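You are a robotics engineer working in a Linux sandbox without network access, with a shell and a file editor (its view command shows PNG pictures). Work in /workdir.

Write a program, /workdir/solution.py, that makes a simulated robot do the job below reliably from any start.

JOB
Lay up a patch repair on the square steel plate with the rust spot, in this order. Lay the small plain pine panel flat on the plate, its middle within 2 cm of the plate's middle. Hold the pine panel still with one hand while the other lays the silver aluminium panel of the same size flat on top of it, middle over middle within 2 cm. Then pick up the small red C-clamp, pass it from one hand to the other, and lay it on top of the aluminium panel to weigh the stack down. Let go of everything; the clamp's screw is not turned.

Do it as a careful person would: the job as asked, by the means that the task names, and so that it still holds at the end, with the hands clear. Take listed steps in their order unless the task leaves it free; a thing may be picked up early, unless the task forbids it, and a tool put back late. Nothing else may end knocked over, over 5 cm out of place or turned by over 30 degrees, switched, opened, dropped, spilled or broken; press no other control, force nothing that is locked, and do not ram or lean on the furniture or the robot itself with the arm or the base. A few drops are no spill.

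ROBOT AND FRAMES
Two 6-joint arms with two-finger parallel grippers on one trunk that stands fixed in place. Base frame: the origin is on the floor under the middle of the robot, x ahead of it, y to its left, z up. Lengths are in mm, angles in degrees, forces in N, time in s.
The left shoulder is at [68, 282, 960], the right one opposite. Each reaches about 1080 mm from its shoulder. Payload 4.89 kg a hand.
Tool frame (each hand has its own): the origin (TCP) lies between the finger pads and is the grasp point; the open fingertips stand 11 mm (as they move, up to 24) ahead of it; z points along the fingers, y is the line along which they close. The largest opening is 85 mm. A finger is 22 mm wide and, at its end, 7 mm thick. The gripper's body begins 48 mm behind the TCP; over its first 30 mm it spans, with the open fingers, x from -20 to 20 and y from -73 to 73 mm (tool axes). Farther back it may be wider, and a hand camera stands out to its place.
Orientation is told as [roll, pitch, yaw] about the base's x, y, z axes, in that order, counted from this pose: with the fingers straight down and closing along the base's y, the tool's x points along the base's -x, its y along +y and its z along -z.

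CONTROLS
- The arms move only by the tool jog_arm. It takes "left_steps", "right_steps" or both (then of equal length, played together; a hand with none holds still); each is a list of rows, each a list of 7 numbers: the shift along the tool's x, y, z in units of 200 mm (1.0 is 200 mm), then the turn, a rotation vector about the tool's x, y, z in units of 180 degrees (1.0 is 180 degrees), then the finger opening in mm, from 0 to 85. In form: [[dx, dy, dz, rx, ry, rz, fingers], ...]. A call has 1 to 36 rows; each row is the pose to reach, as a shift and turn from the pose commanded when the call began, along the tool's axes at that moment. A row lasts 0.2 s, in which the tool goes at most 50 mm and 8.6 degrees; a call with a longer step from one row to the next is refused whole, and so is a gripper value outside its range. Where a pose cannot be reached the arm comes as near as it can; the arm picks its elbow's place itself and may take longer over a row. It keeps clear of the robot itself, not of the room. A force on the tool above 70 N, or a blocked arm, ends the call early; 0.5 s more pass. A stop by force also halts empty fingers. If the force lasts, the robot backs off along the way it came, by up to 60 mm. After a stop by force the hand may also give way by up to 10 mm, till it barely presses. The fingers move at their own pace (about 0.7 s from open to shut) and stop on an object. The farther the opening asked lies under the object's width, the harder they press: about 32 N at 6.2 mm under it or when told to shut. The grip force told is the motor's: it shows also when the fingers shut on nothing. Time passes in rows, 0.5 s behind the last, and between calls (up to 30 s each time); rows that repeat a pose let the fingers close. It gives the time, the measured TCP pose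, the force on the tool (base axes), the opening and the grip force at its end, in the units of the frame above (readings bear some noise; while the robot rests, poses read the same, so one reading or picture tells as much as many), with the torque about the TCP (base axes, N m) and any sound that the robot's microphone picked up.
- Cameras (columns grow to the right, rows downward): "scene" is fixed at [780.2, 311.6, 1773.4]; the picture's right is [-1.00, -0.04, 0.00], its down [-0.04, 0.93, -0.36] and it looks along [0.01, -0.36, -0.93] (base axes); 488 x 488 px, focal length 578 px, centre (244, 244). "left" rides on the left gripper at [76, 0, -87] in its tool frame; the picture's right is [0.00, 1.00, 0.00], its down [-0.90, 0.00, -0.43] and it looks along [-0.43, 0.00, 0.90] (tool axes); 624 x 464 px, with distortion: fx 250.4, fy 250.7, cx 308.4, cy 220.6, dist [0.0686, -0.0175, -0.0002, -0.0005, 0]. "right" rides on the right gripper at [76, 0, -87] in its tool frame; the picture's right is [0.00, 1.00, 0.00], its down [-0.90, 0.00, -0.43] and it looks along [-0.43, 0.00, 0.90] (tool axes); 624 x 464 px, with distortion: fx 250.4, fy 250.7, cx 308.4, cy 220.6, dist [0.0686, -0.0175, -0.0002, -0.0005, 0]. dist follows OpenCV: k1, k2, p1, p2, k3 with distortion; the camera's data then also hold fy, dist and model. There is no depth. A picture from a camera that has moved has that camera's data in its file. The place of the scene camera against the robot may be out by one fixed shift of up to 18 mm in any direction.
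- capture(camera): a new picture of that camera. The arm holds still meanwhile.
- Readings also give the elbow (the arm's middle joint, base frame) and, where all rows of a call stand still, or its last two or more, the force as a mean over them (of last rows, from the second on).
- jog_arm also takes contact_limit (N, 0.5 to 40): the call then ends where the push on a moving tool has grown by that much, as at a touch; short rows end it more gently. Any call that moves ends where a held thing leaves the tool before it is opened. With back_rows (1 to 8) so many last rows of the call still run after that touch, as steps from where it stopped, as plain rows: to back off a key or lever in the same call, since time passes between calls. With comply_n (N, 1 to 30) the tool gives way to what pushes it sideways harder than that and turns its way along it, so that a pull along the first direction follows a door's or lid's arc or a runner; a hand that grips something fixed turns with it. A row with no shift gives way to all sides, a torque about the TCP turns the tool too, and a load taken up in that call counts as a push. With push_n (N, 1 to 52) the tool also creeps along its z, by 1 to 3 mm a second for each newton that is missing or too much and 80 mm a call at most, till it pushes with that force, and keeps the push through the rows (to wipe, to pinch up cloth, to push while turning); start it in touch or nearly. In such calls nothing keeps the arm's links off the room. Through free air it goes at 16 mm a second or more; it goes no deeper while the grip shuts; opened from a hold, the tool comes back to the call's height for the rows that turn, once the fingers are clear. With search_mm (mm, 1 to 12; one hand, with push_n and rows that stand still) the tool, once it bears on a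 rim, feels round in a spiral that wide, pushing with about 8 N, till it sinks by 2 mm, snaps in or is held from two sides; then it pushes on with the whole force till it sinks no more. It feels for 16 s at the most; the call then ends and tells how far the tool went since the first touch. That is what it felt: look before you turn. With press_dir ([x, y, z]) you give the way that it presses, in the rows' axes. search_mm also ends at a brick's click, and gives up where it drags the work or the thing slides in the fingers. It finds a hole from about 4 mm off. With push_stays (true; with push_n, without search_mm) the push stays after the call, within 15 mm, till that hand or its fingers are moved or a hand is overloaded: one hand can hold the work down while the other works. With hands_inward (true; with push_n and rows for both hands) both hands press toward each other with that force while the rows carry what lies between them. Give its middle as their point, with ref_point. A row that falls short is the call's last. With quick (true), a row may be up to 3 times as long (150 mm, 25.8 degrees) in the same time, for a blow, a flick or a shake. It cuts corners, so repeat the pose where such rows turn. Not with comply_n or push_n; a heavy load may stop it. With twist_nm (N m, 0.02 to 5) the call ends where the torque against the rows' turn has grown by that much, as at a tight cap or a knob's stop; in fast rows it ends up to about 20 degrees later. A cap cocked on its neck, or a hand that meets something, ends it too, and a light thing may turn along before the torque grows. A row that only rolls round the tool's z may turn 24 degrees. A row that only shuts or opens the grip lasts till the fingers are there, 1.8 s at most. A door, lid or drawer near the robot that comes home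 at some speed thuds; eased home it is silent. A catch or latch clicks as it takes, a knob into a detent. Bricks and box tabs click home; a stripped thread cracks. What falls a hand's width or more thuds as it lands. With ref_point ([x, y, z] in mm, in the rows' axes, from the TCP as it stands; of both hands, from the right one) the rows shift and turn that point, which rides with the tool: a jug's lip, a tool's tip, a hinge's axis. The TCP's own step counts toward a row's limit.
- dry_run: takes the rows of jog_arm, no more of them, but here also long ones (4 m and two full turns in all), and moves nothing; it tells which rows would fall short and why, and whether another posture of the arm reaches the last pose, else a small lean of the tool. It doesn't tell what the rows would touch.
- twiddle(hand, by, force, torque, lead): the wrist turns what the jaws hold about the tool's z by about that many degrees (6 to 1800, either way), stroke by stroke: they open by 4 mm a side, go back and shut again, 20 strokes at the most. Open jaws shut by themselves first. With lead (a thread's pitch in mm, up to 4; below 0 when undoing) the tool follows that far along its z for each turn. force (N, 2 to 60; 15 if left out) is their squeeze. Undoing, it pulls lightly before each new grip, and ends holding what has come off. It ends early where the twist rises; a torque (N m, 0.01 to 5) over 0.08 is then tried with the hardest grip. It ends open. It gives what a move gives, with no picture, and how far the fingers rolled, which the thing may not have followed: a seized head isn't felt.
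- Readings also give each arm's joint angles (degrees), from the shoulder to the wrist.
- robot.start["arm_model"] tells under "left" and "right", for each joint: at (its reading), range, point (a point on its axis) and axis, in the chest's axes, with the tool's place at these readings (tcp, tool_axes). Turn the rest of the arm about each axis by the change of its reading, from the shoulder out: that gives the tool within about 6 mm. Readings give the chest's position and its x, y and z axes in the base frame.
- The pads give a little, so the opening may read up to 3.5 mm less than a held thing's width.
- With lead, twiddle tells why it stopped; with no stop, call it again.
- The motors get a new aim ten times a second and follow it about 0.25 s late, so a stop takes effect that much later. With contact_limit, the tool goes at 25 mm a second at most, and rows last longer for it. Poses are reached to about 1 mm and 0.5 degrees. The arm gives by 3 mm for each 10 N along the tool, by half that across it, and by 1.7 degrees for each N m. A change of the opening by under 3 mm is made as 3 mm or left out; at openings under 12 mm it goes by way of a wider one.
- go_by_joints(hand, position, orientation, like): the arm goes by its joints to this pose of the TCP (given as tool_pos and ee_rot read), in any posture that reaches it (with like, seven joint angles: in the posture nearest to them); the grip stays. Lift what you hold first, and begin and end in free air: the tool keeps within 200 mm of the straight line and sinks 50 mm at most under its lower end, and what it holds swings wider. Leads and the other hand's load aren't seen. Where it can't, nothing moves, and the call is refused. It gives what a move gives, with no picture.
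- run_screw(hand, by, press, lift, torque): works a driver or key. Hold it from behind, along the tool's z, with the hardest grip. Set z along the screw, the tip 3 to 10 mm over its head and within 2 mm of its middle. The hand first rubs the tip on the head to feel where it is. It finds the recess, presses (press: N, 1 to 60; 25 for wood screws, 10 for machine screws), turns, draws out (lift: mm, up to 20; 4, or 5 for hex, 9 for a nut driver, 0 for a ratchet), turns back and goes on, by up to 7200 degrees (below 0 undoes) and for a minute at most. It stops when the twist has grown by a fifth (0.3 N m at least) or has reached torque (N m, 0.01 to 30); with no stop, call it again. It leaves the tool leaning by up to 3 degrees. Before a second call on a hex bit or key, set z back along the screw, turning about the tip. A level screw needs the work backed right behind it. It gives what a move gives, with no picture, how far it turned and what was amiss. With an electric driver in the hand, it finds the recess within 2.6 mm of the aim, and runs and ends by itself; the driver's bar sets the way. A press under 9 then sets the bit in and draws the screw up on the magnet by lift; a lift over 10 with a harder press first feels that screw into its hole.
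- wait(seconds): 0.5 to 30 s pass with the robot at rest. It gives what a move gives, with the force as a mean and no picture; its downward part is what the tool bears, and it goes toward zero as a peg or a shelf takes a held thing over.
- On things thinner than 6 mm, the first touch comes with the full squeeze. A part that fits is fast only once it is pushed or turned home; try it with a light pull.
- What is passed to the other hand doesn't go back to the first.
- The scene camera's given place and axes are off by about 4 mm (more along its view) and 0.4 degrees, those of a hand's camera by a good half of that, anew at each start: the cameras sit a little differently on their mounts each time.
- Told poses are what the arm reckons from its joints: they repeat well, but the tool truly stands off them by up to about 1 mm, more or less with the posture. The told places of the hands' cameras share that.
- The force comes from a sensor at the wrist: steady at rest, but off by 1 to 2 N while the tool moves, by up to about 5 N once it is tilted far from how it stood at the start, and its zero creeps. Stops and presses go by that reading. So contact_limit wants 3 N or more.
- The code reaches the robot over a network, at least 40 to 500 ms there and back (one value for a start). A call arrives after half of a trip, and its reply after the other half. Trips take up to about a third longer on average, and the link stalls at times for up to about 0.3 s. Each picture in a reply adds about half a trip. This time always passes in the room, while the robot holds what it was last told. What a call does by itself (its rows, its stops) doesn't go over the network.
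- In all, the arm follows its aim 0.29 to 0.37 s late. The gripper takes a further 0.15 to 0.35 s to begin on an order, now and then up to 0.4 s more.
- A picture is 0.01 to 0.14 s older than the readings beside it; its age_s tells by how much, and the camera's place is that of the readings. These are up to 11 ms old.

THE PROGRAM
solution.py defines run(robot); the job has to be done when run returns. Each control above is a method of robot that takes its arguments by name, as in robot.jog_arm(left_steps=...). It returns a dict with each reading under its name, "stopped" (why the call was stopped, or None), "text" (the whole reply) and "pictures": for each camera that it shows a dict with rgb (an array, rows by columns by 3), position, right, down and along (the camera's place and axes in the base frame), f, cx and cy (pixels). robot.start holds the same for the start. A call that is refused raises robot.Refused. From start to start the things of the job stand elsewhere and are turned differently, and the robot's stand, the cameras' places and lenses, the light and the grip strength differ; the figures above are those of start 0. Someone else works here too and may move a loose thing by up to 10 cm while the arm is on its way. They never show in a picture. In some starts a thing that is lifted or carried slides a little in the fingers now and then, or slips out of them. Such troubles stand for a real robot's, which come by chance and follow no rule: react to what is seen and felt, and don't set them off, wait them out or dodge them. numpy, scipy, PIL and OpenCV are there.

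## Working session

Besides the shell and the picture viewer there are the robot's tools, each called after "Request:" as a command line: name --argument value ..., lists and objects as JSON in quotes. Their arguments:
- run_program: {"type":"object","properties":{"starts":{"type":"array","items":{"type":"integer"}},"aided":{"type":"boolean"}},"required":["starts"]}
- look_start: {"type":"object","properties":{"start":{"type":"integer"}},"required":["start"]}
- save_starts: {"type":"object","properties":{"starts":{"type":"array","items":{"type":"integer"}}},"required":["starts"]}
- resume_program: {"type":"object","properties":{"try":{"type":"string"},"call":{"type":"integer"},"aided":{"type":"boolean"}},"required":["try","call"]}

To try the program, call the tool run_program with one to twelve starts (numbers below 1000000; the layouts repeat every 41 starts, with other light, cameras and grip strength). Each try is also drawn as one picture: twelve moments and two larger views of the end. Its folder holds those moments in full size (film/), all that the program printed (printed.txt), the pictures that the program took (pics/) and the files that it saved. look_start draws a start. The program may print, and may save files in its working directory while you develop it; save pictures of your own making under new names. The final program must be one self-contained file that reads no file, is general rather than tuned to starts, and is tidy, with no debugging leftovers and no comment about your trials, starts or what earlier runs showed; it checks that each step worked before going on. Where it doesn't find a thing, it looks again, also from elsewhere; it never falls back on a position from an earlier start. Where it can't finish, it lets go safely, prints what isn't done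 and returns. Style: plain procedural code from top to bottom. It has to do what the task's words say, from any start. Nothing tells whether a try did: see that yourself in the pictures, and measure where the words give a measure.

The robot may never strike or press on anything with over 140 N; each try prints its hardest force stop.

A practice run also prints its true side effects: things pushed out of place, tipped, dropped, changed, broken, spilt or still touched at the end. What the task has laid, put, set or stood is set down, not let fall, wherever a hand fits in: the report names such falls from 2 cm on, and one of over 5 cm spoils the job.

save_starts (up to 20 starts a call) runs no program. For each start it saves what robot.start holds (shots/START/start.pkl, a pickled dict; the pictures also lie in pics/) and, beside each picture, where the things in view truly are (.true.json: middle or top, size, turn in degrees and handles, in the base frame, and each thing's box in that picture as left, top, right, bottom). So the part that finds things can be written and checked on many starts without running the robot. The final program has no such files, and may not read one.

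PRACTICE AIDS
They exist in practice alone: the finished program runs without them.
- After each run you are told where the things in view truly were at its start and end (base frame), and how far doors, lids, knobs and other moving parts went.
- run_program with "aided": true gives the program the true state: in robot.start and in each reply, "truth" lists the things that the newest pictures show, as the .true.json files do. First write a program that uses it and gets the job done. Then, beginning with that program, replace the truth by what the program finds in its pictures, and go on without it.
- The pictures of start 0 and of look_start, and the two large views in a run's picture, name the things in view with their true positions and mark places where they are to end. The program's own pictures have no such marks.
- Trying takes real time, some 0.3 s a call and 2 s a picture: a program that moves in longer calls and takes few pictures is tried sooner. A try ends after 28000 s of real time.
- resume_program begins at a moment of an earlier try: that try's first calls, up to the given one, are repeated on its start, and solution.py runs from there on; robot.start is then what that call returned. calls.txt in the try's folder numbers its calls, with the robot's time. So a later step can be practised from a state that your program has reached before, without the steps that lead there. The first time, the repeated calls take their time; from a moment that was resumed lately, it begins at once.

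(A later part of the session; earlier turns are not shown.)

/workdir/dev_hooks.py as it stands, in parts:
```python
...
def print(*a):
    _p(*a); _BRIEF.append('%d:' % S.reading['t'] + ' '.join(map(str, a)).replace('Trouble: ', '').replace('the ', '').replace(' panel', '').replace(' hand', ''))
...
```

Request:
run_program --starts '[300,301,302,303,304,305,306,307,308,309,310,311]'

```text
start 300: the program ran to its end; ended at 220 s after 114 calls; force stops 0; side effects: none; picture: runs/029_start300/film.png
truly, at the start (base frame, mm): pine cleat middle [861.0, -192.0, 820.0], turned 0.0 degrees; hitch plate middle [832.0, -52.0, 816.0], turned 108.0 degrees; aluminium spacer middle [894.0, -304.0, 820.0], turned 0.0 degrees; C-clamp middle [771.0, 290.0, 818.0], turned 38.0 degrees
truly, at the end (base frame, mm): pine cleat middle [832.0, -52.0, 832.0], turned 0.0 degrees; hitch plate middle [832.0, -52.0, 816.0], turned 108.0 degrees; aluminium spacer middle [847.0, -52.0, 852.0], turned 180.0 degrees; C-clamp middle [852.0, -48.0, 870.0], turned 90.0 degrees; pipe coupling middle [825.0, 430.0, 832.0], turned -107.0 degrees
truly, parts that move: soldering station switch turns from 0 (shut) to 50 (open) degrees: -0 at the start, -0 to -0 on the way, -0 at the end; grinding wheel turns from 0 (shut) to 360 (open) degrees: 0 at the start, 0 to 0 on the way, 0 at the end
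The stack is laid up.

start 301: the program ran to its end; ended at 311 s after 133 calls; force stops 0; side effects: none; picture: runs/029_start301/film.png
truly, at the start (base frame, mm): pine cleat middle [694.0, -203.0, 820.0], turned 0.0 degrees; hitch plate middle [934.0, -6.0, 816.0], turned -66.0 degrees; aluminium spacer middle [725.0, -363.0, 820.0], turned 0.0 degrees; C-clamp middle [744.0, 267.0, 818.0], turned -16.0 degrees; pipe coupling middle [775.0, 380.0, 832.0], turned -107.0 degrees; screw assortment box middle [905.0, 174.0, 855.0], turned 8.0 degrees; drill battery A middle [975.0, -470.0, 838.0], turned -90.0 degrees; terminal board middle [980.0, -170.0, 824.0], turned -90.0 degrees; soldering iron middle [1095.0, -316.0, 860.0], turned -90.0 degrees; drill battery B middle [975.0, -565.0, 838.0], turned -90.0 degrees
truly, at the end (base frame, mm): pine cleat middle [935.0, -6.0, 832.0], turned 70.0 degrees; hitch plate middle [934.0, -6.0, 816.0], turned -66.0 degrees; aluminium spacer middle [947.0, -9.0, 852.0], turned 71.0 degrees; C-clamp middle [945.0, -4.0, 870.0], turned 161.0 degrees; pipe coupling middle [775.0, 380.0, 832.0], turned -107.0 degrees; shade cloth roll middle [885.0, 630.0, 1023.0], turned 5.0 degrees
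truly, parts that move: grinding wheel turns from 0 (shut) to 360 (open) degrees: 0 at the start, 0 to 0 on the way, 0 at the end; soldering station switch turns from 0 (shut) to 50 (open) degrees: -0 at the start, -0 to -0 on the way, -0 at the end; grey stone grinder switch turns from 0 (shut) to 50 (open) degrees: -0 at the start, -0 to -0 on the way, -0 at the end
Trouble: the pine panel moved as the hand came.
The stack is laid up.

start 302: the program ran to its end; ended at 231 s after 114 calls; force stops 0; side effects: none; picture: runs/029_start302/film.png
truly, at the start (base frame, mm): pine cleat middle [674.0, -36.0, 820.0], turned 0.0 degrees; hitch plate middle [1014.0, -71.0, 816.0], turned 115.0 degrees; aluminium spacer middle [714.0, -317.0, 820.0], turned 0.0 degrees; C-clamp middle [849.0, -20.0, 818.0], turned -156.0 degrees; pipe coupling middle [775.0, 330.0, 832.0], turned -107.0 degrees; screw assortment box middle [905.0, 124.0, 855.0], turned 8.0 degrees; drill battery A middle [975.0, -520.0, 838.0], turned -90.0 degrees; drill battery B middle [975.0, -615.0, 838.0], turned -90.0 degrees
truly, at the end (base frame, mm): pine cleat middle [1015.0, -71.0, 832.0], turned 40.0 degrees; hitch plate middle [1014.0, -71.0, 816.0], turned 115.0 degrees; aluminium spacer middle [1023.0, -85.0, 852.0], turned 39.0 degrees; C-clamp middle [1024.0, -78.0, 870.0], turned 130.0 degrees; pipe coupling middle [775.0, 330.0, 832.0], turned -107.0 degrees; shade cloth roll middle [885.0, 580.0, 1023.0], turned 5.0 degrees
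truly, parts that move: grinding wheel turns from 0 (shut) to 360 (open) degrees: 0 at the start, 0 to 0 on the way, 0 at the end; soldering station switch turns from 0 (shut) to 50 (open) degrees: -0 at the start, -0 to -0 on the way, -0 at the end
The stack is laid up.

start 303: the program ran to its end; ended at 296 s after 147 calls; force stops 0; side effects: none; picture: runs/029_start303/film.png
truly, at the start (base frame, mm): pine cleat middle [812.0, -283.0, 820.0], turned 0.0 degrees; hitch plate middle [878.0, -58.0, 816.0], turned 122.0 degrees; aluminium spacer middle [823.0, -425.0, 820.0], turned 0.0 degrees; C-clamp middle [810.0, 154.0, 818.0], turned 32.0 degrees
truly, at the end (base frame, mm): pine cleat middle [880.0, -58.0, 832.0], turned 179.0 degrees; hitch plate middle [878.0, -58.0, 816.0], turned 122.0 degrees; aluminium spacer middle [893.0, -57.0, 852.0], turned 180.0 degrees; C-clamp middle [888.0, -60.0, 870.0], turned -90.0 degrees
truly, parts that move: soldering station switch turns from 0 (shut) to 50 (open) degrees: -0 at the start, -0 to -0 on the way, -0 at the end; grinding wheel turns from 0 (shut) to 360 (open) degrees: 0 at the start, 0 to 0 on the way, 0 at the end; oil cupboard door turns from 0 (shut) to 110 (open) degrees: 0 at the start, 0 to 0 on the way, 0 at the end
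Trouble: the aluminium panel slipped out of the right hand.
The stack is laid up.

start 304: the program ran to its end; ended at 253 s after 111 calls; force stops 0; side effects: none; picture: runs/029_start304/film.png
truly, at the start (base frame, mm): pine cleat middle [736.0, -150.0, 820.0], turned 0.0 degrees; hitch plate middle [1013.0, -2.0, 816.0], turned -64.0 degrees; aluminium spacer middle [712.0, -261.0, 820.0], turned 0.0 degrees; C-clamp middle [741.0, -45.0, 818.0], turned -73.0 degrees; screw assortment box middle [905.0, 174.0, 855.0], turned 8.0 degrees; drill battery A middle [975.0, -470.0, 838.0], turned -90.0 degrees; drill battery B middle [975.0, -565.0, 838.0], turned -90.0 degrees
truly, at the end (base frame, mm): pine cleat middle [1004.0, -2.0, 832.0], turned 60.0 degrees; hitch plate middle [1013.0, -2.0, 816.0], turned -64.0 degrees; aluminium spacer middle [1014.0, -8.0, 852.0], turned 60.0 degrees; C-clamp middle [1015.0, -1.0, 870.0], turned 149.0 degrees
truly, parts that move: grinding wheel turns from 0 (shut) to 360 (open) degrees: 0 at the start, 0 to 0 on the way, 0 at the end; soldering station switch turns from 0 (shut) to 50 (open) degrees: -0 at the start, -0 to -0 on the way, -0 at the end
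The stack is laid up.

start 305: the program ran to its end; ended at 237 s after 112 calls; force stops 0; side effects: none; picture: runs/029_start305/film.png
truly, at the start (base frame, mm): pine cleat middle [790.0, -263.0, 820.0], turned 0.0 degrees; hitch plate middle [912.0, -12.0, 816.0], turned -131.0 degrees; aluminium spacer middle [873.0, -170.0, 820.0], turned 0.0 degrees; C-clamp middle [729.0, 45.0, 818.0], turned -1.0 degrees; pipe coupling middle [825.0, 380.0, 832.0], turned -107.0 degrees; screw assortment box middle [955.0, 174.0, 855.0], turned 8.0 degrees
truly, at the end (base frame, mm): pine cleat middle [910.0, -11.0, 832.0], turned 80.0 degrees; hitch plate middle [912.0, -12.0, 816.0], turned -131.0 degrees; aluminium spacer middle [921.0, -12.0, 852.0], turned 80.0 degrees; C-clamp middle [918.0, -9.0, 870.0], turned 170.0 degrees
truly, parts that move: soldering station switch turns from 0 (shut) to 50 (open) degrees: -0 at the start, -0 to -0 on the way, -0 at the end
The stack is laid up.

start 306: the program ran to its end; ended at 315 s after 136 calls; force stops 0; side effects: none; picture: runs/029_start306/film.png
truly, at the start (base frame, mm): pine cleat middle [798.0, -182.0, 820.0], turned 0.0 degrees; hitch plate middle [981.0, -76.0, 816.0], turned 112.0 degrees; aluminium spacer middle [771.0, -390.0, 820.0], turned 0.0 degrees; C-clamp middle [792.0, 167.0, 818.0], turned -64.0 degrees; pipe coupling middle [825.0, 330.0, 832.0], turned -107.0 degrees
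truly, at the end (base frame, mm): pine cleat middle [982.0, -77.0, 832.0], turned 70.0 degrees; hitch plate middle [981.0, -76.0, 816.0], turned 112.0 degrees; aluminium spacer middle [993.0, -82.0, 852.0], turned 70.0 degrees; C-clamp middle [992.0, -77.0, 870.0], turned 160.0 degrees; pipe coupling middle [825.0, 330.0, 832.0], turned -107.0 degrees
truly, parts that move: grinding wheel turns from 0 (shut) to 360 (open) degrees: 0 at the start, 0 to 0 on the way, 0 at the end; soldering station switch turns from 0 (shut) to 50 (open) degrees: -0 at the start, -0 to -0 on the way, -0 at the end; oil cupboard door turns from 0 (shut) to 110 (open) degrees: 0 at the start, 0 to 0 on the way, 0 at the end
Trouble: the aluminium panel slipped out of the right hand.
The stack is laid up.

start 307: the program ran to its end; ended at 220 s after 113 calls; force stops 0; side effects: none; picture: runs/029_start307/film.png
truly, at the start (base frame, mm): pine cleat middle [787.0, -411.0, 820.0], turned 0.0 degrees; hitch plate middle [853.0, -47.0, 816.0], turned -103.0 degrees; aluminium spacer middle [875.0, -259.0, 820.0], turned 0.0 degrees; C-clamp middle [748.0, 317.0, 818.0], turned -4.0 degrees; pipe coupling middle [825.0, 380.0, 832.0], turned -107.0 degrees; screw assortment box middle [955.0, 174.0, 855.0], turned 8.0 degrees
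truly, at the end (base frame, mm): pine cleat middle [851.0, -48.0, 832.0], turned -89.0 degrees; hitch plate middle [853.0, -47.0, 816.0], turned -103.0 degrees; aluminium spacer middle [851.0, -61.0, 852.0], turned 91.0 degrees; C-clamp middle [847.0, -59.0, 870.0], turned 179.0 degrees; pipe coupling middle [825.0, 380.0, 832.0], turned -107.0 degrees
truly, parts that move: soldering station switch turns from 0 (shut) to 50 (open) degrees: -0 at the start, -0 to -0 on the way, -0 at the end; grinding wheel turns from 0 (shut) to 360 (open) degrees: 0 at the start, 0 to 0 on the way, 0 at the end; grey stone grinder switch turns from 0 (shut) to 50 (open) degrees: -0 at the start, -0 to -0 on the way, -0 at the end
The stack is laid up.

start 308: the program ran to its end; ended at 230 s after 112 calls; force stops 0; side effects: none; picture: runs/029_start308/film.png
truly, at the start (base frame, mm): pine cleat middle [697.0, -247.0, 820.0], turned 0.0 degrees; hitch plate middle [1004.0, 11.0, 816.0], turned 110.0 degrees; aluminium spacer middle [772.0, -419.0, 820.0], turned 0.0 degrees; C-clamp middle [804.0, 3.0, 818.0], turned -71.0 degrees; screw assortment box middle [905.0, 174.0, 855.0], turned 8.0 degrees; pipe coupling middle [775.0, 380.0, 832.0], turned -107.0 degrees
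truly, at the end (base frame, mm): pine cleat middle [1003.0, 10.0, 832.0], turned 50.0 degrees; hitch plate middle [1004.0, 11.0, 816.0], turned 110.0 degrees; aluminium spacer middle [1015.0, 2.0, 852.0], turned 51.0 degrees; C-clamp middle [1016.0, 6.0, 870.0], turned 140.0 degrees; pipe coupling middle [775.0, 380.0, 832.0], turned -107.0 degrees; shade cloth roll middle [885.0, 630.0, 1023.0], turned 5.0 degrees
truly, parts that move: grinding wheel turns from 0 (shut) to 360 (open) degrees: 0 at the start, 0 to 0 on the way, 0 at the end; soldering station switch turns from 0 (shut) to 50 (open) degrees: -0 at the start, -0 to -0 on the way, -0 at the end
The stack is laid up.

start 309: the program ran to its end; ended at 294 s after 164 calls; force stops 0; side effects: none; picture: runs/029_start309/film.png
truly, at the start (base frame, mm): pine cleat middle [928.0, -247.0, 820.0], turned 0.0 degrees; hitch plate middle [769.0, 0.0, 816.0], turned 171.0 degrees; aluminium spacer middle [812.0, -276.0, 820.0], turned 0.0 degrees; C-clamp middle [962.0, 49.0, 818.0], turned 51.0 degrees; pipe coupling middle [825.0, 380.0, 832.0], turned -107.0 degrees; screw assortment box middle [955.0, 174.0, 855.0], turned 8.0 degrees
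truly, at the end (base frame, mm): pine cleat middle [770.0, 2.0, 832.0], turned 0.0 degrees; hitch plate middle [769.0, 0.0, 816.0], turned 171.0 degrees; aluminium spacer middle [784.0, 3.0, 852.0], turned -180.0 degrees; C-clamp middle [781.0, 0.0, 870.0], turned -89.0 degrees
truly, parts that move: soldering station switch turns from 0 (shut) to 50 (open) degrees: -0 at the start, -0 to -0 on the way, -0 at the end
Trouble: the aluminium panel slipped out of the right hand.
Trouble: the aluminium panel slipped out of the right hand.
The stack is laid up.

start 310: the program ran to its end; ended at 245 s after 113 calls; force stops 0; side effects: none; picture: runs/029_start310/film.png
truly, at the start (base frame, mm): pine cleat middle [930.0, -329.0, 820.0], turned 0.0 degrees; hitch plate middle [868.0, -2.0, 816.0], turned 44.0 degrees; aluminium spacer middle [741.0, -271.0, 820.0], turned 0.0 degrees; C-clamp middle [792.0, 237.0, 818.0], turned -102.0 degrees; pipe coupling middle [825.0, 380.0, 832.0], turned -107.0 degrees
truly, at the end (base frame, mm): pine cleat middle [868.0, -3.0, 832.0], turned 0.0 degrees; hitch plate middle [868.0, -2.0, 816.0], turned 44.0 degrees; aluminium spacer middle [883.0, -4.0, 852.0], turned 180.0 degrees; C-clamp middle [888.0, -1.0, 870.0], turned 90.0 degrees; pipe coupling middle [825.0, 380.0, 832.0], turned -107.0 degrees
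truly, parts that move: soldering station switch turns from 0 (shut) to 50 (open) degrees: -0 at the start, -0 to -0 on the way, -0 at the end; grinding wheel turns from 0 (shut) to 360 (open) degrees: 0 at the start, 0 to 0 on the way, 0 at the end; oil cupboard door turns from 0 (shut) to 110 (open) degrees: 0 at the start, 0 to 0 on the way, 0 at the end
The stack is laid up.

start 311: the program ran to its end; ended at 219 s after 110 calls; force stops 0; side effects: none; picture: runs/029_start311/film.png
truly, at the start (base frame, mm): pine cleat middle [943.0, -288.0, 820.0], turned 0.0 degrees; hitch plate middle [912.0, -100.0, 816.0], turned -178.0 degrees; aluminium spacer middle [936.0, -442.0, 820.0], turned 0.0 degrees; C-clamp middle [734.0, -37.0, 818.0], turned -5.0 degrees
truly, at the end (base frame, mm): pine cleat middle [904.0, -100.0, 832.0], turned 100.0 degrees; hitch plate middle [912.0, -100.0, 816.0], turned -178.0 degrees; aluminium spacer middle [906.0, -113.0, 852.0], turned 100.0 degrees; C-clamp middle [912.0, -116.0, 870.0], turned 11.0 degrees
truly, parts that move: grinding wheel turns from 0 (shut) to 360 (open) degrees: 0 at the start, 0 to 0 on the way, 0 at the end; soldering station switch turns from 0 (shut) to 50 (open) degrees: -0 at the start, -0 to -0 on the way, -0 at the end; cell tester probe turns from 0 (shut) to 90 (open) degrees: 0.1 at the start, 0.1 to 0.1 on the way, 0.1 at the end
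The stack is laid up.
```

View /workdir/runs/029_start309/film.png

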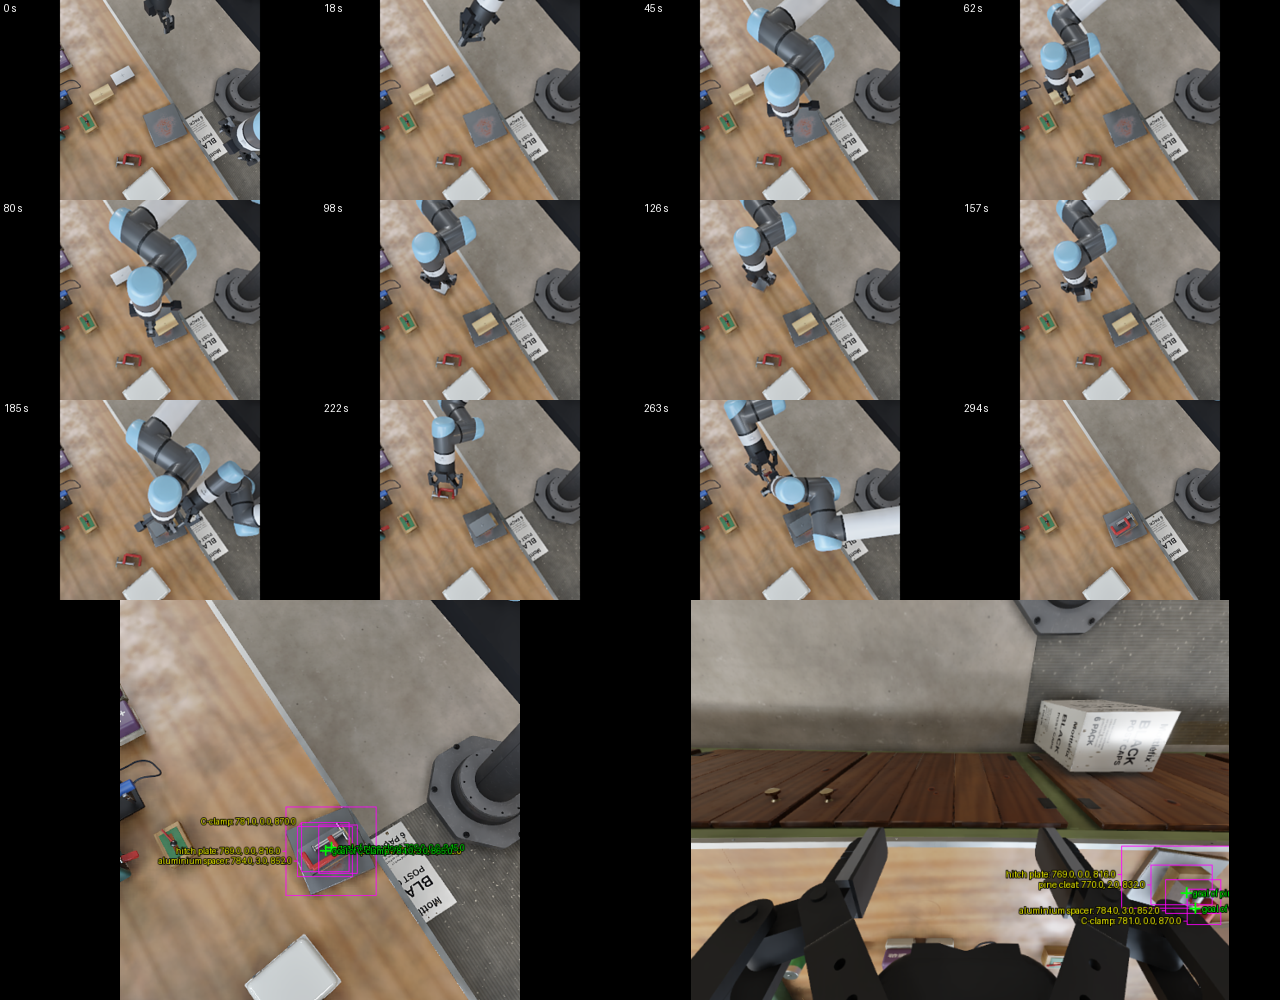

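Request:
run_program --starts '[312,313,314,315,316,317,318,319,320,321,322,323]'

```text
start 312: the program ran to its end; ended at 298 s after 144 calls; force stops 0; side effects: none; picture: runs/030_start312/film.png
truly, at the start (base frame, mm): pine cleat middle [786.0, -319.0, 820.0], turned 0.0 degrees; hitch plate middle [1005.0, 8.0, 816.0], turned -172.0 degrees; aluminium spacer middle [826.0, -170.0, 820.0], turned 0.0 degrees; C-clamp middle [746.0, 259.0, 818.0], turned 158.0 degrees; pipe coupling middle [825.0, 380.0, 832.0], turned -107.0 degrees; screw assortment box middle [955.0, 174.0, 855.0], turned 8.0 degrees
truly, at the end (base frame, mm): pine cleat middle [1004.0, 8.0, 832.0], turned 50.0 degrees; hitch plate middle [1005.0, 8.0, 816.0], turned -172.0 degrees; aluminium spacer middle [1015.0, -4.0, 852.0], turned 51.0 degrees; C-clamp middle [1017.0, 4.0, 870.0], turned 140.0 degrees; pipe coupling middle [825.0, 380.0, 832.0], turned -107.0 degrees
truly, parts that move: soldering station switch turns from 0 (shut) to 50 (open) degrees: -0 at the start, -0 to -0 on the way, -0 at the end; grinding wheel turns from 0 (shut) to 360 (open) degrees: 0 at the start, 0 to 0 on the way, 0 at the end
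The aluminium panel doesn't lie well on the pine panel.
The stack is laid up.

start 313: the program ran to its end; ended at 389 s after 187 calls; force stops 0; side effects: none; picture: runs/030_start313/film.png
truly, at the start (base frame, mm): pine cleat middle [777.0, -447.0, 820.0], turned 0.0 degrees; hitch plate middle [973.0, -76.0, 816.0], turned -86.0 degrees; aluminium spacer middle [831.0, -223.0, 820.0], turned 0.0 degrees; C-clamp middle [822.0, 86.0, 818.0], turned -167.0 degrees; pipe coupling middle [825.0, 330.0, 832.0], turned -107.0 degrees; screw assortment box middle [955.0, 124.0, 855.0], turned 8.0 degrees
truly, at the end (base frame, mm): pine cleat middle [974.0, -77.0, 832.0], turned 60.0 degrees; hitch plate middle [973.0, -76.0, 816.0], turned -86.0 degrees; aluminium spacer middle [986.0, -85.0, 852.0], turned 60.0 degrees; C-clamp middle [987.0, -78.0, 870.0], turned 151.0 degrees; pipe coupling middle [825.0, 330.0, 832.0], turned -107.0 degrees
truly, parts that move: grinding wheel turns from 0 (shut) to 360 (open) degrees: 0 at the start, 0 to 0 on the way, 0 at the end; soldering station switch turns from 0 (shut) to 50 (open) degrees: -0 at the start, -0 to -0 on the way, -0 at the end; fishing cupboard door turns from 0 (shut) to 110 (open) degrees: 0 at the start, 0 to 0 on the way, 0 at the end
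Trouble: the pine panel moved as the hand came.
Trouble: the pine panel slipped out of the right hand.
The stack is laid up.

start 314: the program ran to its end; ended at 213 s after 113 calls; force stops 0; side effects: none; picture: runs/030_start314/film.png
truly, at the start (base frame, mm): pine cleat middle [905.0, -371.0, 820.0], turned 0.0 degrees; hitch plate middle [879.0, -194.0, 816.0], turned 54.0 degrees; aluminium spacer middle [760.0, -28.0, 820.0], turned 0.0 degrees; C-clamp middle [755.0, 148.0, 818.0], turned -113.0 degrees
truly, at the end (base frame, mm): pine cleat middle [882.0, -193.0, 832.0], turned -81.0 degrees; hitch plate middle [879.0, -194.0, 816.0], turned 53.0 degrees; aluminium spacer middle [884.0, -206.0, 852.0], turned 101.0 degrees; C-clamp middle [880.0, -205.0, 870.0], turned -169.0 degrees
truly, parts that move: soldering station switch turns from 0 (shut) to 50 (open) degrees: -0 at the start, -0 to -0 on the way, -0 at the end; grinding wheel turns from 0 (shut) to 360 (open) degrees: 0 at the start, 0 to 0 on the way, 0 at the end; cell tester probe turns from 0 (shut) to 90 (open) degrees: 0.1 at the start, 0.1 to 0.1 on the way, 0.1 at the end
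The stack is laid up.

start 315: the program ran to its end; ended at 330 s after 153 calls; force stops 0; side effects: none; picture: runs/030_start315/film.png
truly, at the start (base frame, mm): pine cleat middle [854.0, -153.0, 820.0], turned 0.0 degrees; hitch plate middle [700.0, -21.0, 816.0], turned -10.0 degrees; aluminium spacer middle [832.0, -276.0, 820.0], turned 0.0 degrees; C-clamp middle [779.0, 299.0, 818.0], turned -92.0 degrees; pipe coupling middle [775.0, 380.0, 832.0], turned -107.0 degrees; screw assortment box middle [905.0, 174.0, 855.0], turned 8.0 degrees; shade cloth roll middle [885.0, 630.0, 1023.0], turned 5.0 degrees; grinding wheel middle [990.0, 531.0, 917.0], turned to 0.0 degrees (shut 0.0, open 360.0)
truly, at the end (base frame, mm): pine cleat middle [701.0, -22.0, 832.0], turned 1.0 degrees; hitch plate middle [700.0, -21.0, 816.0], turned -11.0 degrees; aluminium spacer middle [715.0, -23.0, 852.0], turned -179.0 degrees; C-clamp middle [720.0, -18.0, 870.0], turned 91.0 degrees; pipe coupling middle [775.0, 380.0, 832.0], turned -107.0 degrees; shade cloth roll middle [885.0, 630.0, 1023.0], turned 5.0 degrees
truly, parts that move: grinding wheel turns from 0 (shut) to 360 (open) degrees: 0 at the start, 0 to 0 on the way, 0 at the end; soldering station switch turns from 0 (shut) to 50 (open) degrees: -0 at the start, -0 to -0 on the way, -0 at the end; grey stone grinder switch turns from 0 (shut) to 50 (open) degrees: -0 at the start, -0 to -0 on the way, -0 at the end; oil cupboard door turns from 0 (shut) to 110 (open) degrees: 0 at the start, 0 to 0 on the way, 0 at the end
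Trouble: the aluminium panel slipped out of the right hand.
Trouble: the clamp slipped out of the left hand.
The stack is laid up.

start 316: the program ran to its end; ended at 201 s after 112 calls; force stops 0; side effects: none; picture: runs/030_start316/film.png
truly, at the start (base frame, mm): pine cleat middle [690.0, -119.0, 820.0], turned 0.0 degrees; hitch plate middle [783.0, 27.0, 816.0], turned -159.0 degrees; aluminium spacer middle [806.0, -176.0, 820.0], turned 0.0 degrees; C-clamp middle [686.0, 339.0, 818.0], turned -142.0 degrees; pipe coupling middle [775.0, 430.0, 832.0], turned -107.0 degrees; screw assortment box middle [905.0, 224.0, 855.0], turned 8.0 degrees
truly, at the end (base frame, mm): pine cleat middle [784.0, 27.0, 832.0], turned 0.0 degrees; hitch plate middle [783.0, 27.0, 816.0], turned -159.0 degrees; aluminium spacer middle [798.0, 27.0, 852.0], turned -179.0 degrees; C-clamp middle [803.0, 31.0, 870.0], turned 91.0 degrees; pipe coupling middle [775.0, 430.0, 832.0], turned -107.0 degrees
truly, parts that move: soldering station switch turns from 0 (shut) to 50 (open) degrees: -0 at the start, -0 to -0 on the way, -0 at the end; grinding wheel turns from 0 (shut) to 360 (open) degrees: 0 at the start, 0 to 0 on the way, 0 at the end; grey stone grinder switch turns from 0 (shut) to 50 (open) degrees: -0 at the start, -0 to -0 on the way, -0 at the end; oil cupboard door turns from 0 (shut) to 110 (open) degrees: 0 at the start, 0 to 0 on the way, 0 at the end
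The stack is laid up.

start 317: the program ran to its end; ended at 240 s after 113 calls; force stops 0; side effects: none; picture: runs/030_start317/film.png
truly, at the start (base frame, mm): pine cleat middle [756.0, -251.0, 820.0], turned 0.0 degrees; hitch plate middle [765.0, -76.0, 816.0], turned -163.0 degrees; aluminium spacer middle [926.0, -134.0, 820.0], turned 0.0 degrees; C-clamp middle [764.0, 111.0, 818.0], turned -130.0 degrees; pipe coupling middle [825.0, 330.0, 832.0], turned -107.0 degrees
truly, at the end (base frame, mm): pine cleat middle [765.0, -76.0, 832.0], turned -1.0 degrees; hitch plate middle [765.0, -76.0, 816.0], turned -163.0 degrees; aluminium spacer middle [779.0, -76.0, 852.0], turned 180.0 degrees; C-clamp middle [785.0, -72.0, 870.0], turned 91.0 degrees
truly, parts that move: grinding wheel turns from 0 (shut) to 360 (open) degrees: 0 at the start, 0 to 0 on the way, 0 at the end; soldering station switch turns from 0 (shut) to 50 (open) degrees: -0 at the start, -0 to -0 on the way, -0 at the end
The stack is laid up.

start 318: the program ran to its end; ended at 264 s after 131 calls; force stops 0; side effects: none; picture: runs/030_start318/film.png
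truly, at the start (base frame, mm): pine cleat middle [916.0, -189.0, 820.0], turned 0.0 degrees; hitch plate middle [834.0, -10.0, 816.0], turned 87.0 degrees; aluminium spacer middle [809.0, -280.0, 820.0], turned 0.0 degrees; C-clamp middle [858.0, 288.0, 818.0], turned -86.0 degrees; pipe coupling middle [825.0, 380.0, 832.0], turned -107.0 degrees; screw assortment box middle [955.0, 174.0, 855.0], turned 8.0 degrees
truly, at the end (base frame, mm): pine cleat middle [835.0, -10.0, 832.0], turned 90.0 degrees; hitch plate middle [834.0, -10.0, 816.0], turned 86.0 degrees; aluminium spacer middle [835.0, -23.0, 852.0], turned 89.0 degrees; C-clamp middle [832.0, -19.0, 870.0], turned 179.0 degrees; pipe coupling middle [825.0, 380.0, 832.0], turned -107.0 degrees
truly, parts that move: soldering station switch turns from 0 (shut) to 50 (open) degrees: -0 at the start, -0 to -0 on the way, -0 at the end; grinding wheel turns from 0 (shut) to 360 (open) degrees: 0 at the start, 0 to 0 on the way, 0 at the end; grey stone grinder switch turns from 0 (shut) to 50 (open) degrees: -0 at the start, -0 to -0 on the way, -0 at the end
Trouble: the aluminium panel moved as the hand came.
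The stack is laid up.

start 319: the program ran to its end; ended at 228 s after 115 calls; force stops 0; side effects: none; picture: runs/030_start319/film.png
truly, at the start (base frame, mm): pine cleat middle [733.0, -236.0, 820.0], turned 0.0 degrees; hitch plate middle [1007.0, -47.0, 816.0], turned -164.0 degrees; aluminium spacer middle [769.0, -95.0, 820.0], turned 0.0 degrees; C-clamp middle [820.0, 116.0, 818.0], turned 153.0 degrees; pipe coupling middle [825.0, 330.0, 832.0], turned -107.0 degrees; screw assortment box middle [955.0, 124.0, 855.0], turned 8.0 degrees
truly, at the end (base frame, mm): pine cleat middle [1006.0, -46.0, 832.0], turned 40.0 degrees; hitch plate middle [1007.0, -47.0, 816.0], turned -164.0 degrees; aluminium spacer middle [1013.0, -57.0, 852.0], turned 39.0 degrees; C-clamp middle [1014.0, -61.0, 870.0], turned -50.0 degrees; pipe coupling middle [825.0, 330.0, 832.0], turned -107.0 degrees
truly, parts that move: grinding wheel turns from 0 (shut) to 360 (open) degrees: 0 at the start, 0 to 0 on the way, 0 at the end; soldering station switch turns from 0 (shut) to 50 (open) degrees: -0 at the start, -0 to -0 on the way, -0 at the end
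The stack is laid up.

start 320: the program ran to its end; ended at 239 s after 124 calls; force stops 0; side effects: none; picture: runs/030_start320/film.png
truly, at the start (base frame, mm): pine cleat middle [747.0, -192.0, 820.0], turned 0.0 degrees; hitch plate middle [916.0, -16.0, 816.0], turned -124.0 degrees; aluminium spacer middle [814.0, -317.0, 820.0], turned 0.0 degrees; C-clamp middle [740.0, 37.0, 818.0], turned -119.0 degrees; pipe coupling middle [825.0, 380.0, 832.0], turned -107.0 degrees; screw assortment box middle [955.0, 174.0, 855.0], turned 8.0 degrees
truly, at the end (base frame, mm): pine cleat middle [907.0, -16.0, 832.0], turned 161.0 degrees; hitch plate middle [916.0, -16.0, 816.0], turned -124.0 degrees; aluminium spacer middle [918.0, -20.0, 852.0], turned 161.0 degrees; C-clamp middle [924.0, -19.0, 870.0], turned 71.0 degrees; pipe coupling middle [825.0, 380.0, 832.0], turned -107.0 degrees
truly, parts that move: soldering station switch turns from 0 (shut) to 50 (open) degrees: -0 at the start, -0 to -0 on the way, -0 at the end
The stack is laid up.

start 321: the program ran to its end; ended at 320 s after 132 calls; force stops 0; side effects: none; picture: runs/030_start321/film.png
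truly, at the start (base frame, mm): pine cleat middle [766.0, -324.0, 820.0], turned 0.0 degrees; hitch plate middle [988.0, -13.0, 816.0], turned 12.0 degrees; aluminium spacer middle [721.0, -255.0, 820.0], turned 0.0 degrees; C-clamp middle [761.0, 71.0, 818.0], turned -41.0 degrees; screw assortment box middle [905.0, 174.0, 855.0], turned 8.0 degrees; pipe coupling middle [775.0, 380.0, 832.0], turned -107.0 degrees
truly, at the end (base frame, mm): pine cleat middle [987.0, -13.0, 832.0], turned 60.0 degrees; hitch plate middle [988.0, -13.0, 816.0], turned 12.0 degrees; aluminium spacer middle [999.0, -21.0, 852.0], turned 60.0 degrees; C-clamp middle [996.0, -13.0, 870.0], turned 152.0 degrees; pipe coupling middle [775.0, 380.0, 832.0], turned -107.0 degrees; shade cloth roll middle [885.0, 630.0, 1023.0], turned 5.0 degrees
truly, parts that move: grinding wheel turns from 0 (shut) to 360 (open) degrees: 0 at the start, 0 to 0 on the way, 0 at the end; soldering station switch turns from 0 (shut) to 50 (open) degrees: -0 at the start, -0 to -0 on the way, -0 at the end
Trouble: the pine panel moved as the hand came.
The stack is laid up.

start 322: the program ran to its end; ended at 322 s after 134 calls; force stops 0; side effects: none; picture: runs/030_start322/film.png
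truly, at the start (base frame, mm): pine cleat middle [829.0, -341.0, 820.0], turned 0.0 degrees; hitch plate middle [868.0, -34.0, 816.0], turned 5.0 degrees; aluminium spacer middle [775.0, -154.0, 820.0], turned 0.0 degrees; C-clamp middle [760.0, 300.0, 818.0], turned 157.0 degrees; pipe coupling middle [825.0, 380.0, 832.0], turned -107.0 degrees; drill battery A middle [1025.0, -470.0, 838.0], turned -90.0 degrees; terminal board middle [1030.0, -170.0, 824.0], turned -90.0 degrees
truly, at the end (base frame, mm): pine cleat middle [870.0, -36.0, 832.0], turned 99.0 degrees; hitch plate middle [868.0, -34.0, 816.0], turned 5.0 degrees; aluminium spacer middle [873.0, -49.0, 852.0], turned 99.0 degrees; C-clamp middle [877.0, -53.0, 870.0], turned 9.0 degrees; pipe coupling middle [825.0, 380.0, 832.0], turned -107.0 degrees
truly, parts that move: soldering station switch turns from 0 (shut) to 50 (open) degrees: -0 at the start, -0 to -0 on the way, -0 at the end; grinding wheel turns from 0 (shut) to 360 (open) degrees: 0 at the start, 0 to 0 on the way, 0 at the end; grey stone grinder switch turns from 0 (shut) to 50 (open) degrees: -0 at the start, -0 to -0 on the way, -0 at the end
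Trouble: the aluminium panel slipped out of the right hand.
The stack is laid up.

start 323: the program ran to its end; ended at 227 s after 112 calls; force stops 0; side effects: none; picture: runs/030_start323/film.png
truly, at the start (base frame, mm): pine cleat middle [676.0, -308.0, 820.0], turned 0.0 degrees; hitch plate middle [966.0, -14.0, 816.0], turned 146.0 degrees; aluminium spacer middle [814.0, -175.0, 820.0], turned 0.0 degrees; C-clamp middle [701.0, 6.0, 818.0], turned 162.0 degrees; drill battery A middle [975.0, -470.0, 838.0], turned -90.0 degrees; drill battery B middle [975.0, -565.0, 838.0], turned -90.0 degrees; soldering iron middle [1095.0, -316.0, 860.0], turned -90.0 degrees; terminal board middle [980.0, -170.0, 824.0], turned -90.0 degrees; battery cell middle [950.0, -685.0, 840.0], turned -90.0 degrees; soldering iron lead middle [1084.0, -356.0, 818.0]; screw assortment box middle [905.0, 174.0, 855.0], turned 8.0 degrees; pipe coupling middle [775.0, 380.0, 832.0], turned -107.0 degrees; soldering station switch middle [1060.0, -184.0, 853.0], turned to -0.0 degrees (shut 0.0, open 50.0)
truly, at the end (base frame, mm): pine cleat middle [967.0, -13.0, 832.0], turned -130.0 degrees; hitch plate middle [966.0, -14.0, 816.0], turned 146.0 degrees; aluminium spacer middle [977.0, -22.0, 852.0], turned 50.0 degrees; C-clamp middle [978.0, -17.0, 870.0], turned 140.0 degrees
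truly, parts that move: soldering station switch turns from 0 (shut) to 50 (open) degrees: -0 at the start, -0 to -0 on the way, -0 at the end; grinding wheel turns from 0 (shut) to 360 (open) degrees: 0 at the start, 0 to 0 on the way, 0 at the end
The stack is laid up.
```

```bash
cd /workdir && cmp solution.py final_a.py && wc -l solution.py && python -c "import ast;ast.parse(open('solution.py').read());print('ok')" && grep -n -i -E "truth|open\(|start [0-9]|trial|debug|pickle|imwrite" solution.py
```

```text
1442 solution.py
ok
```

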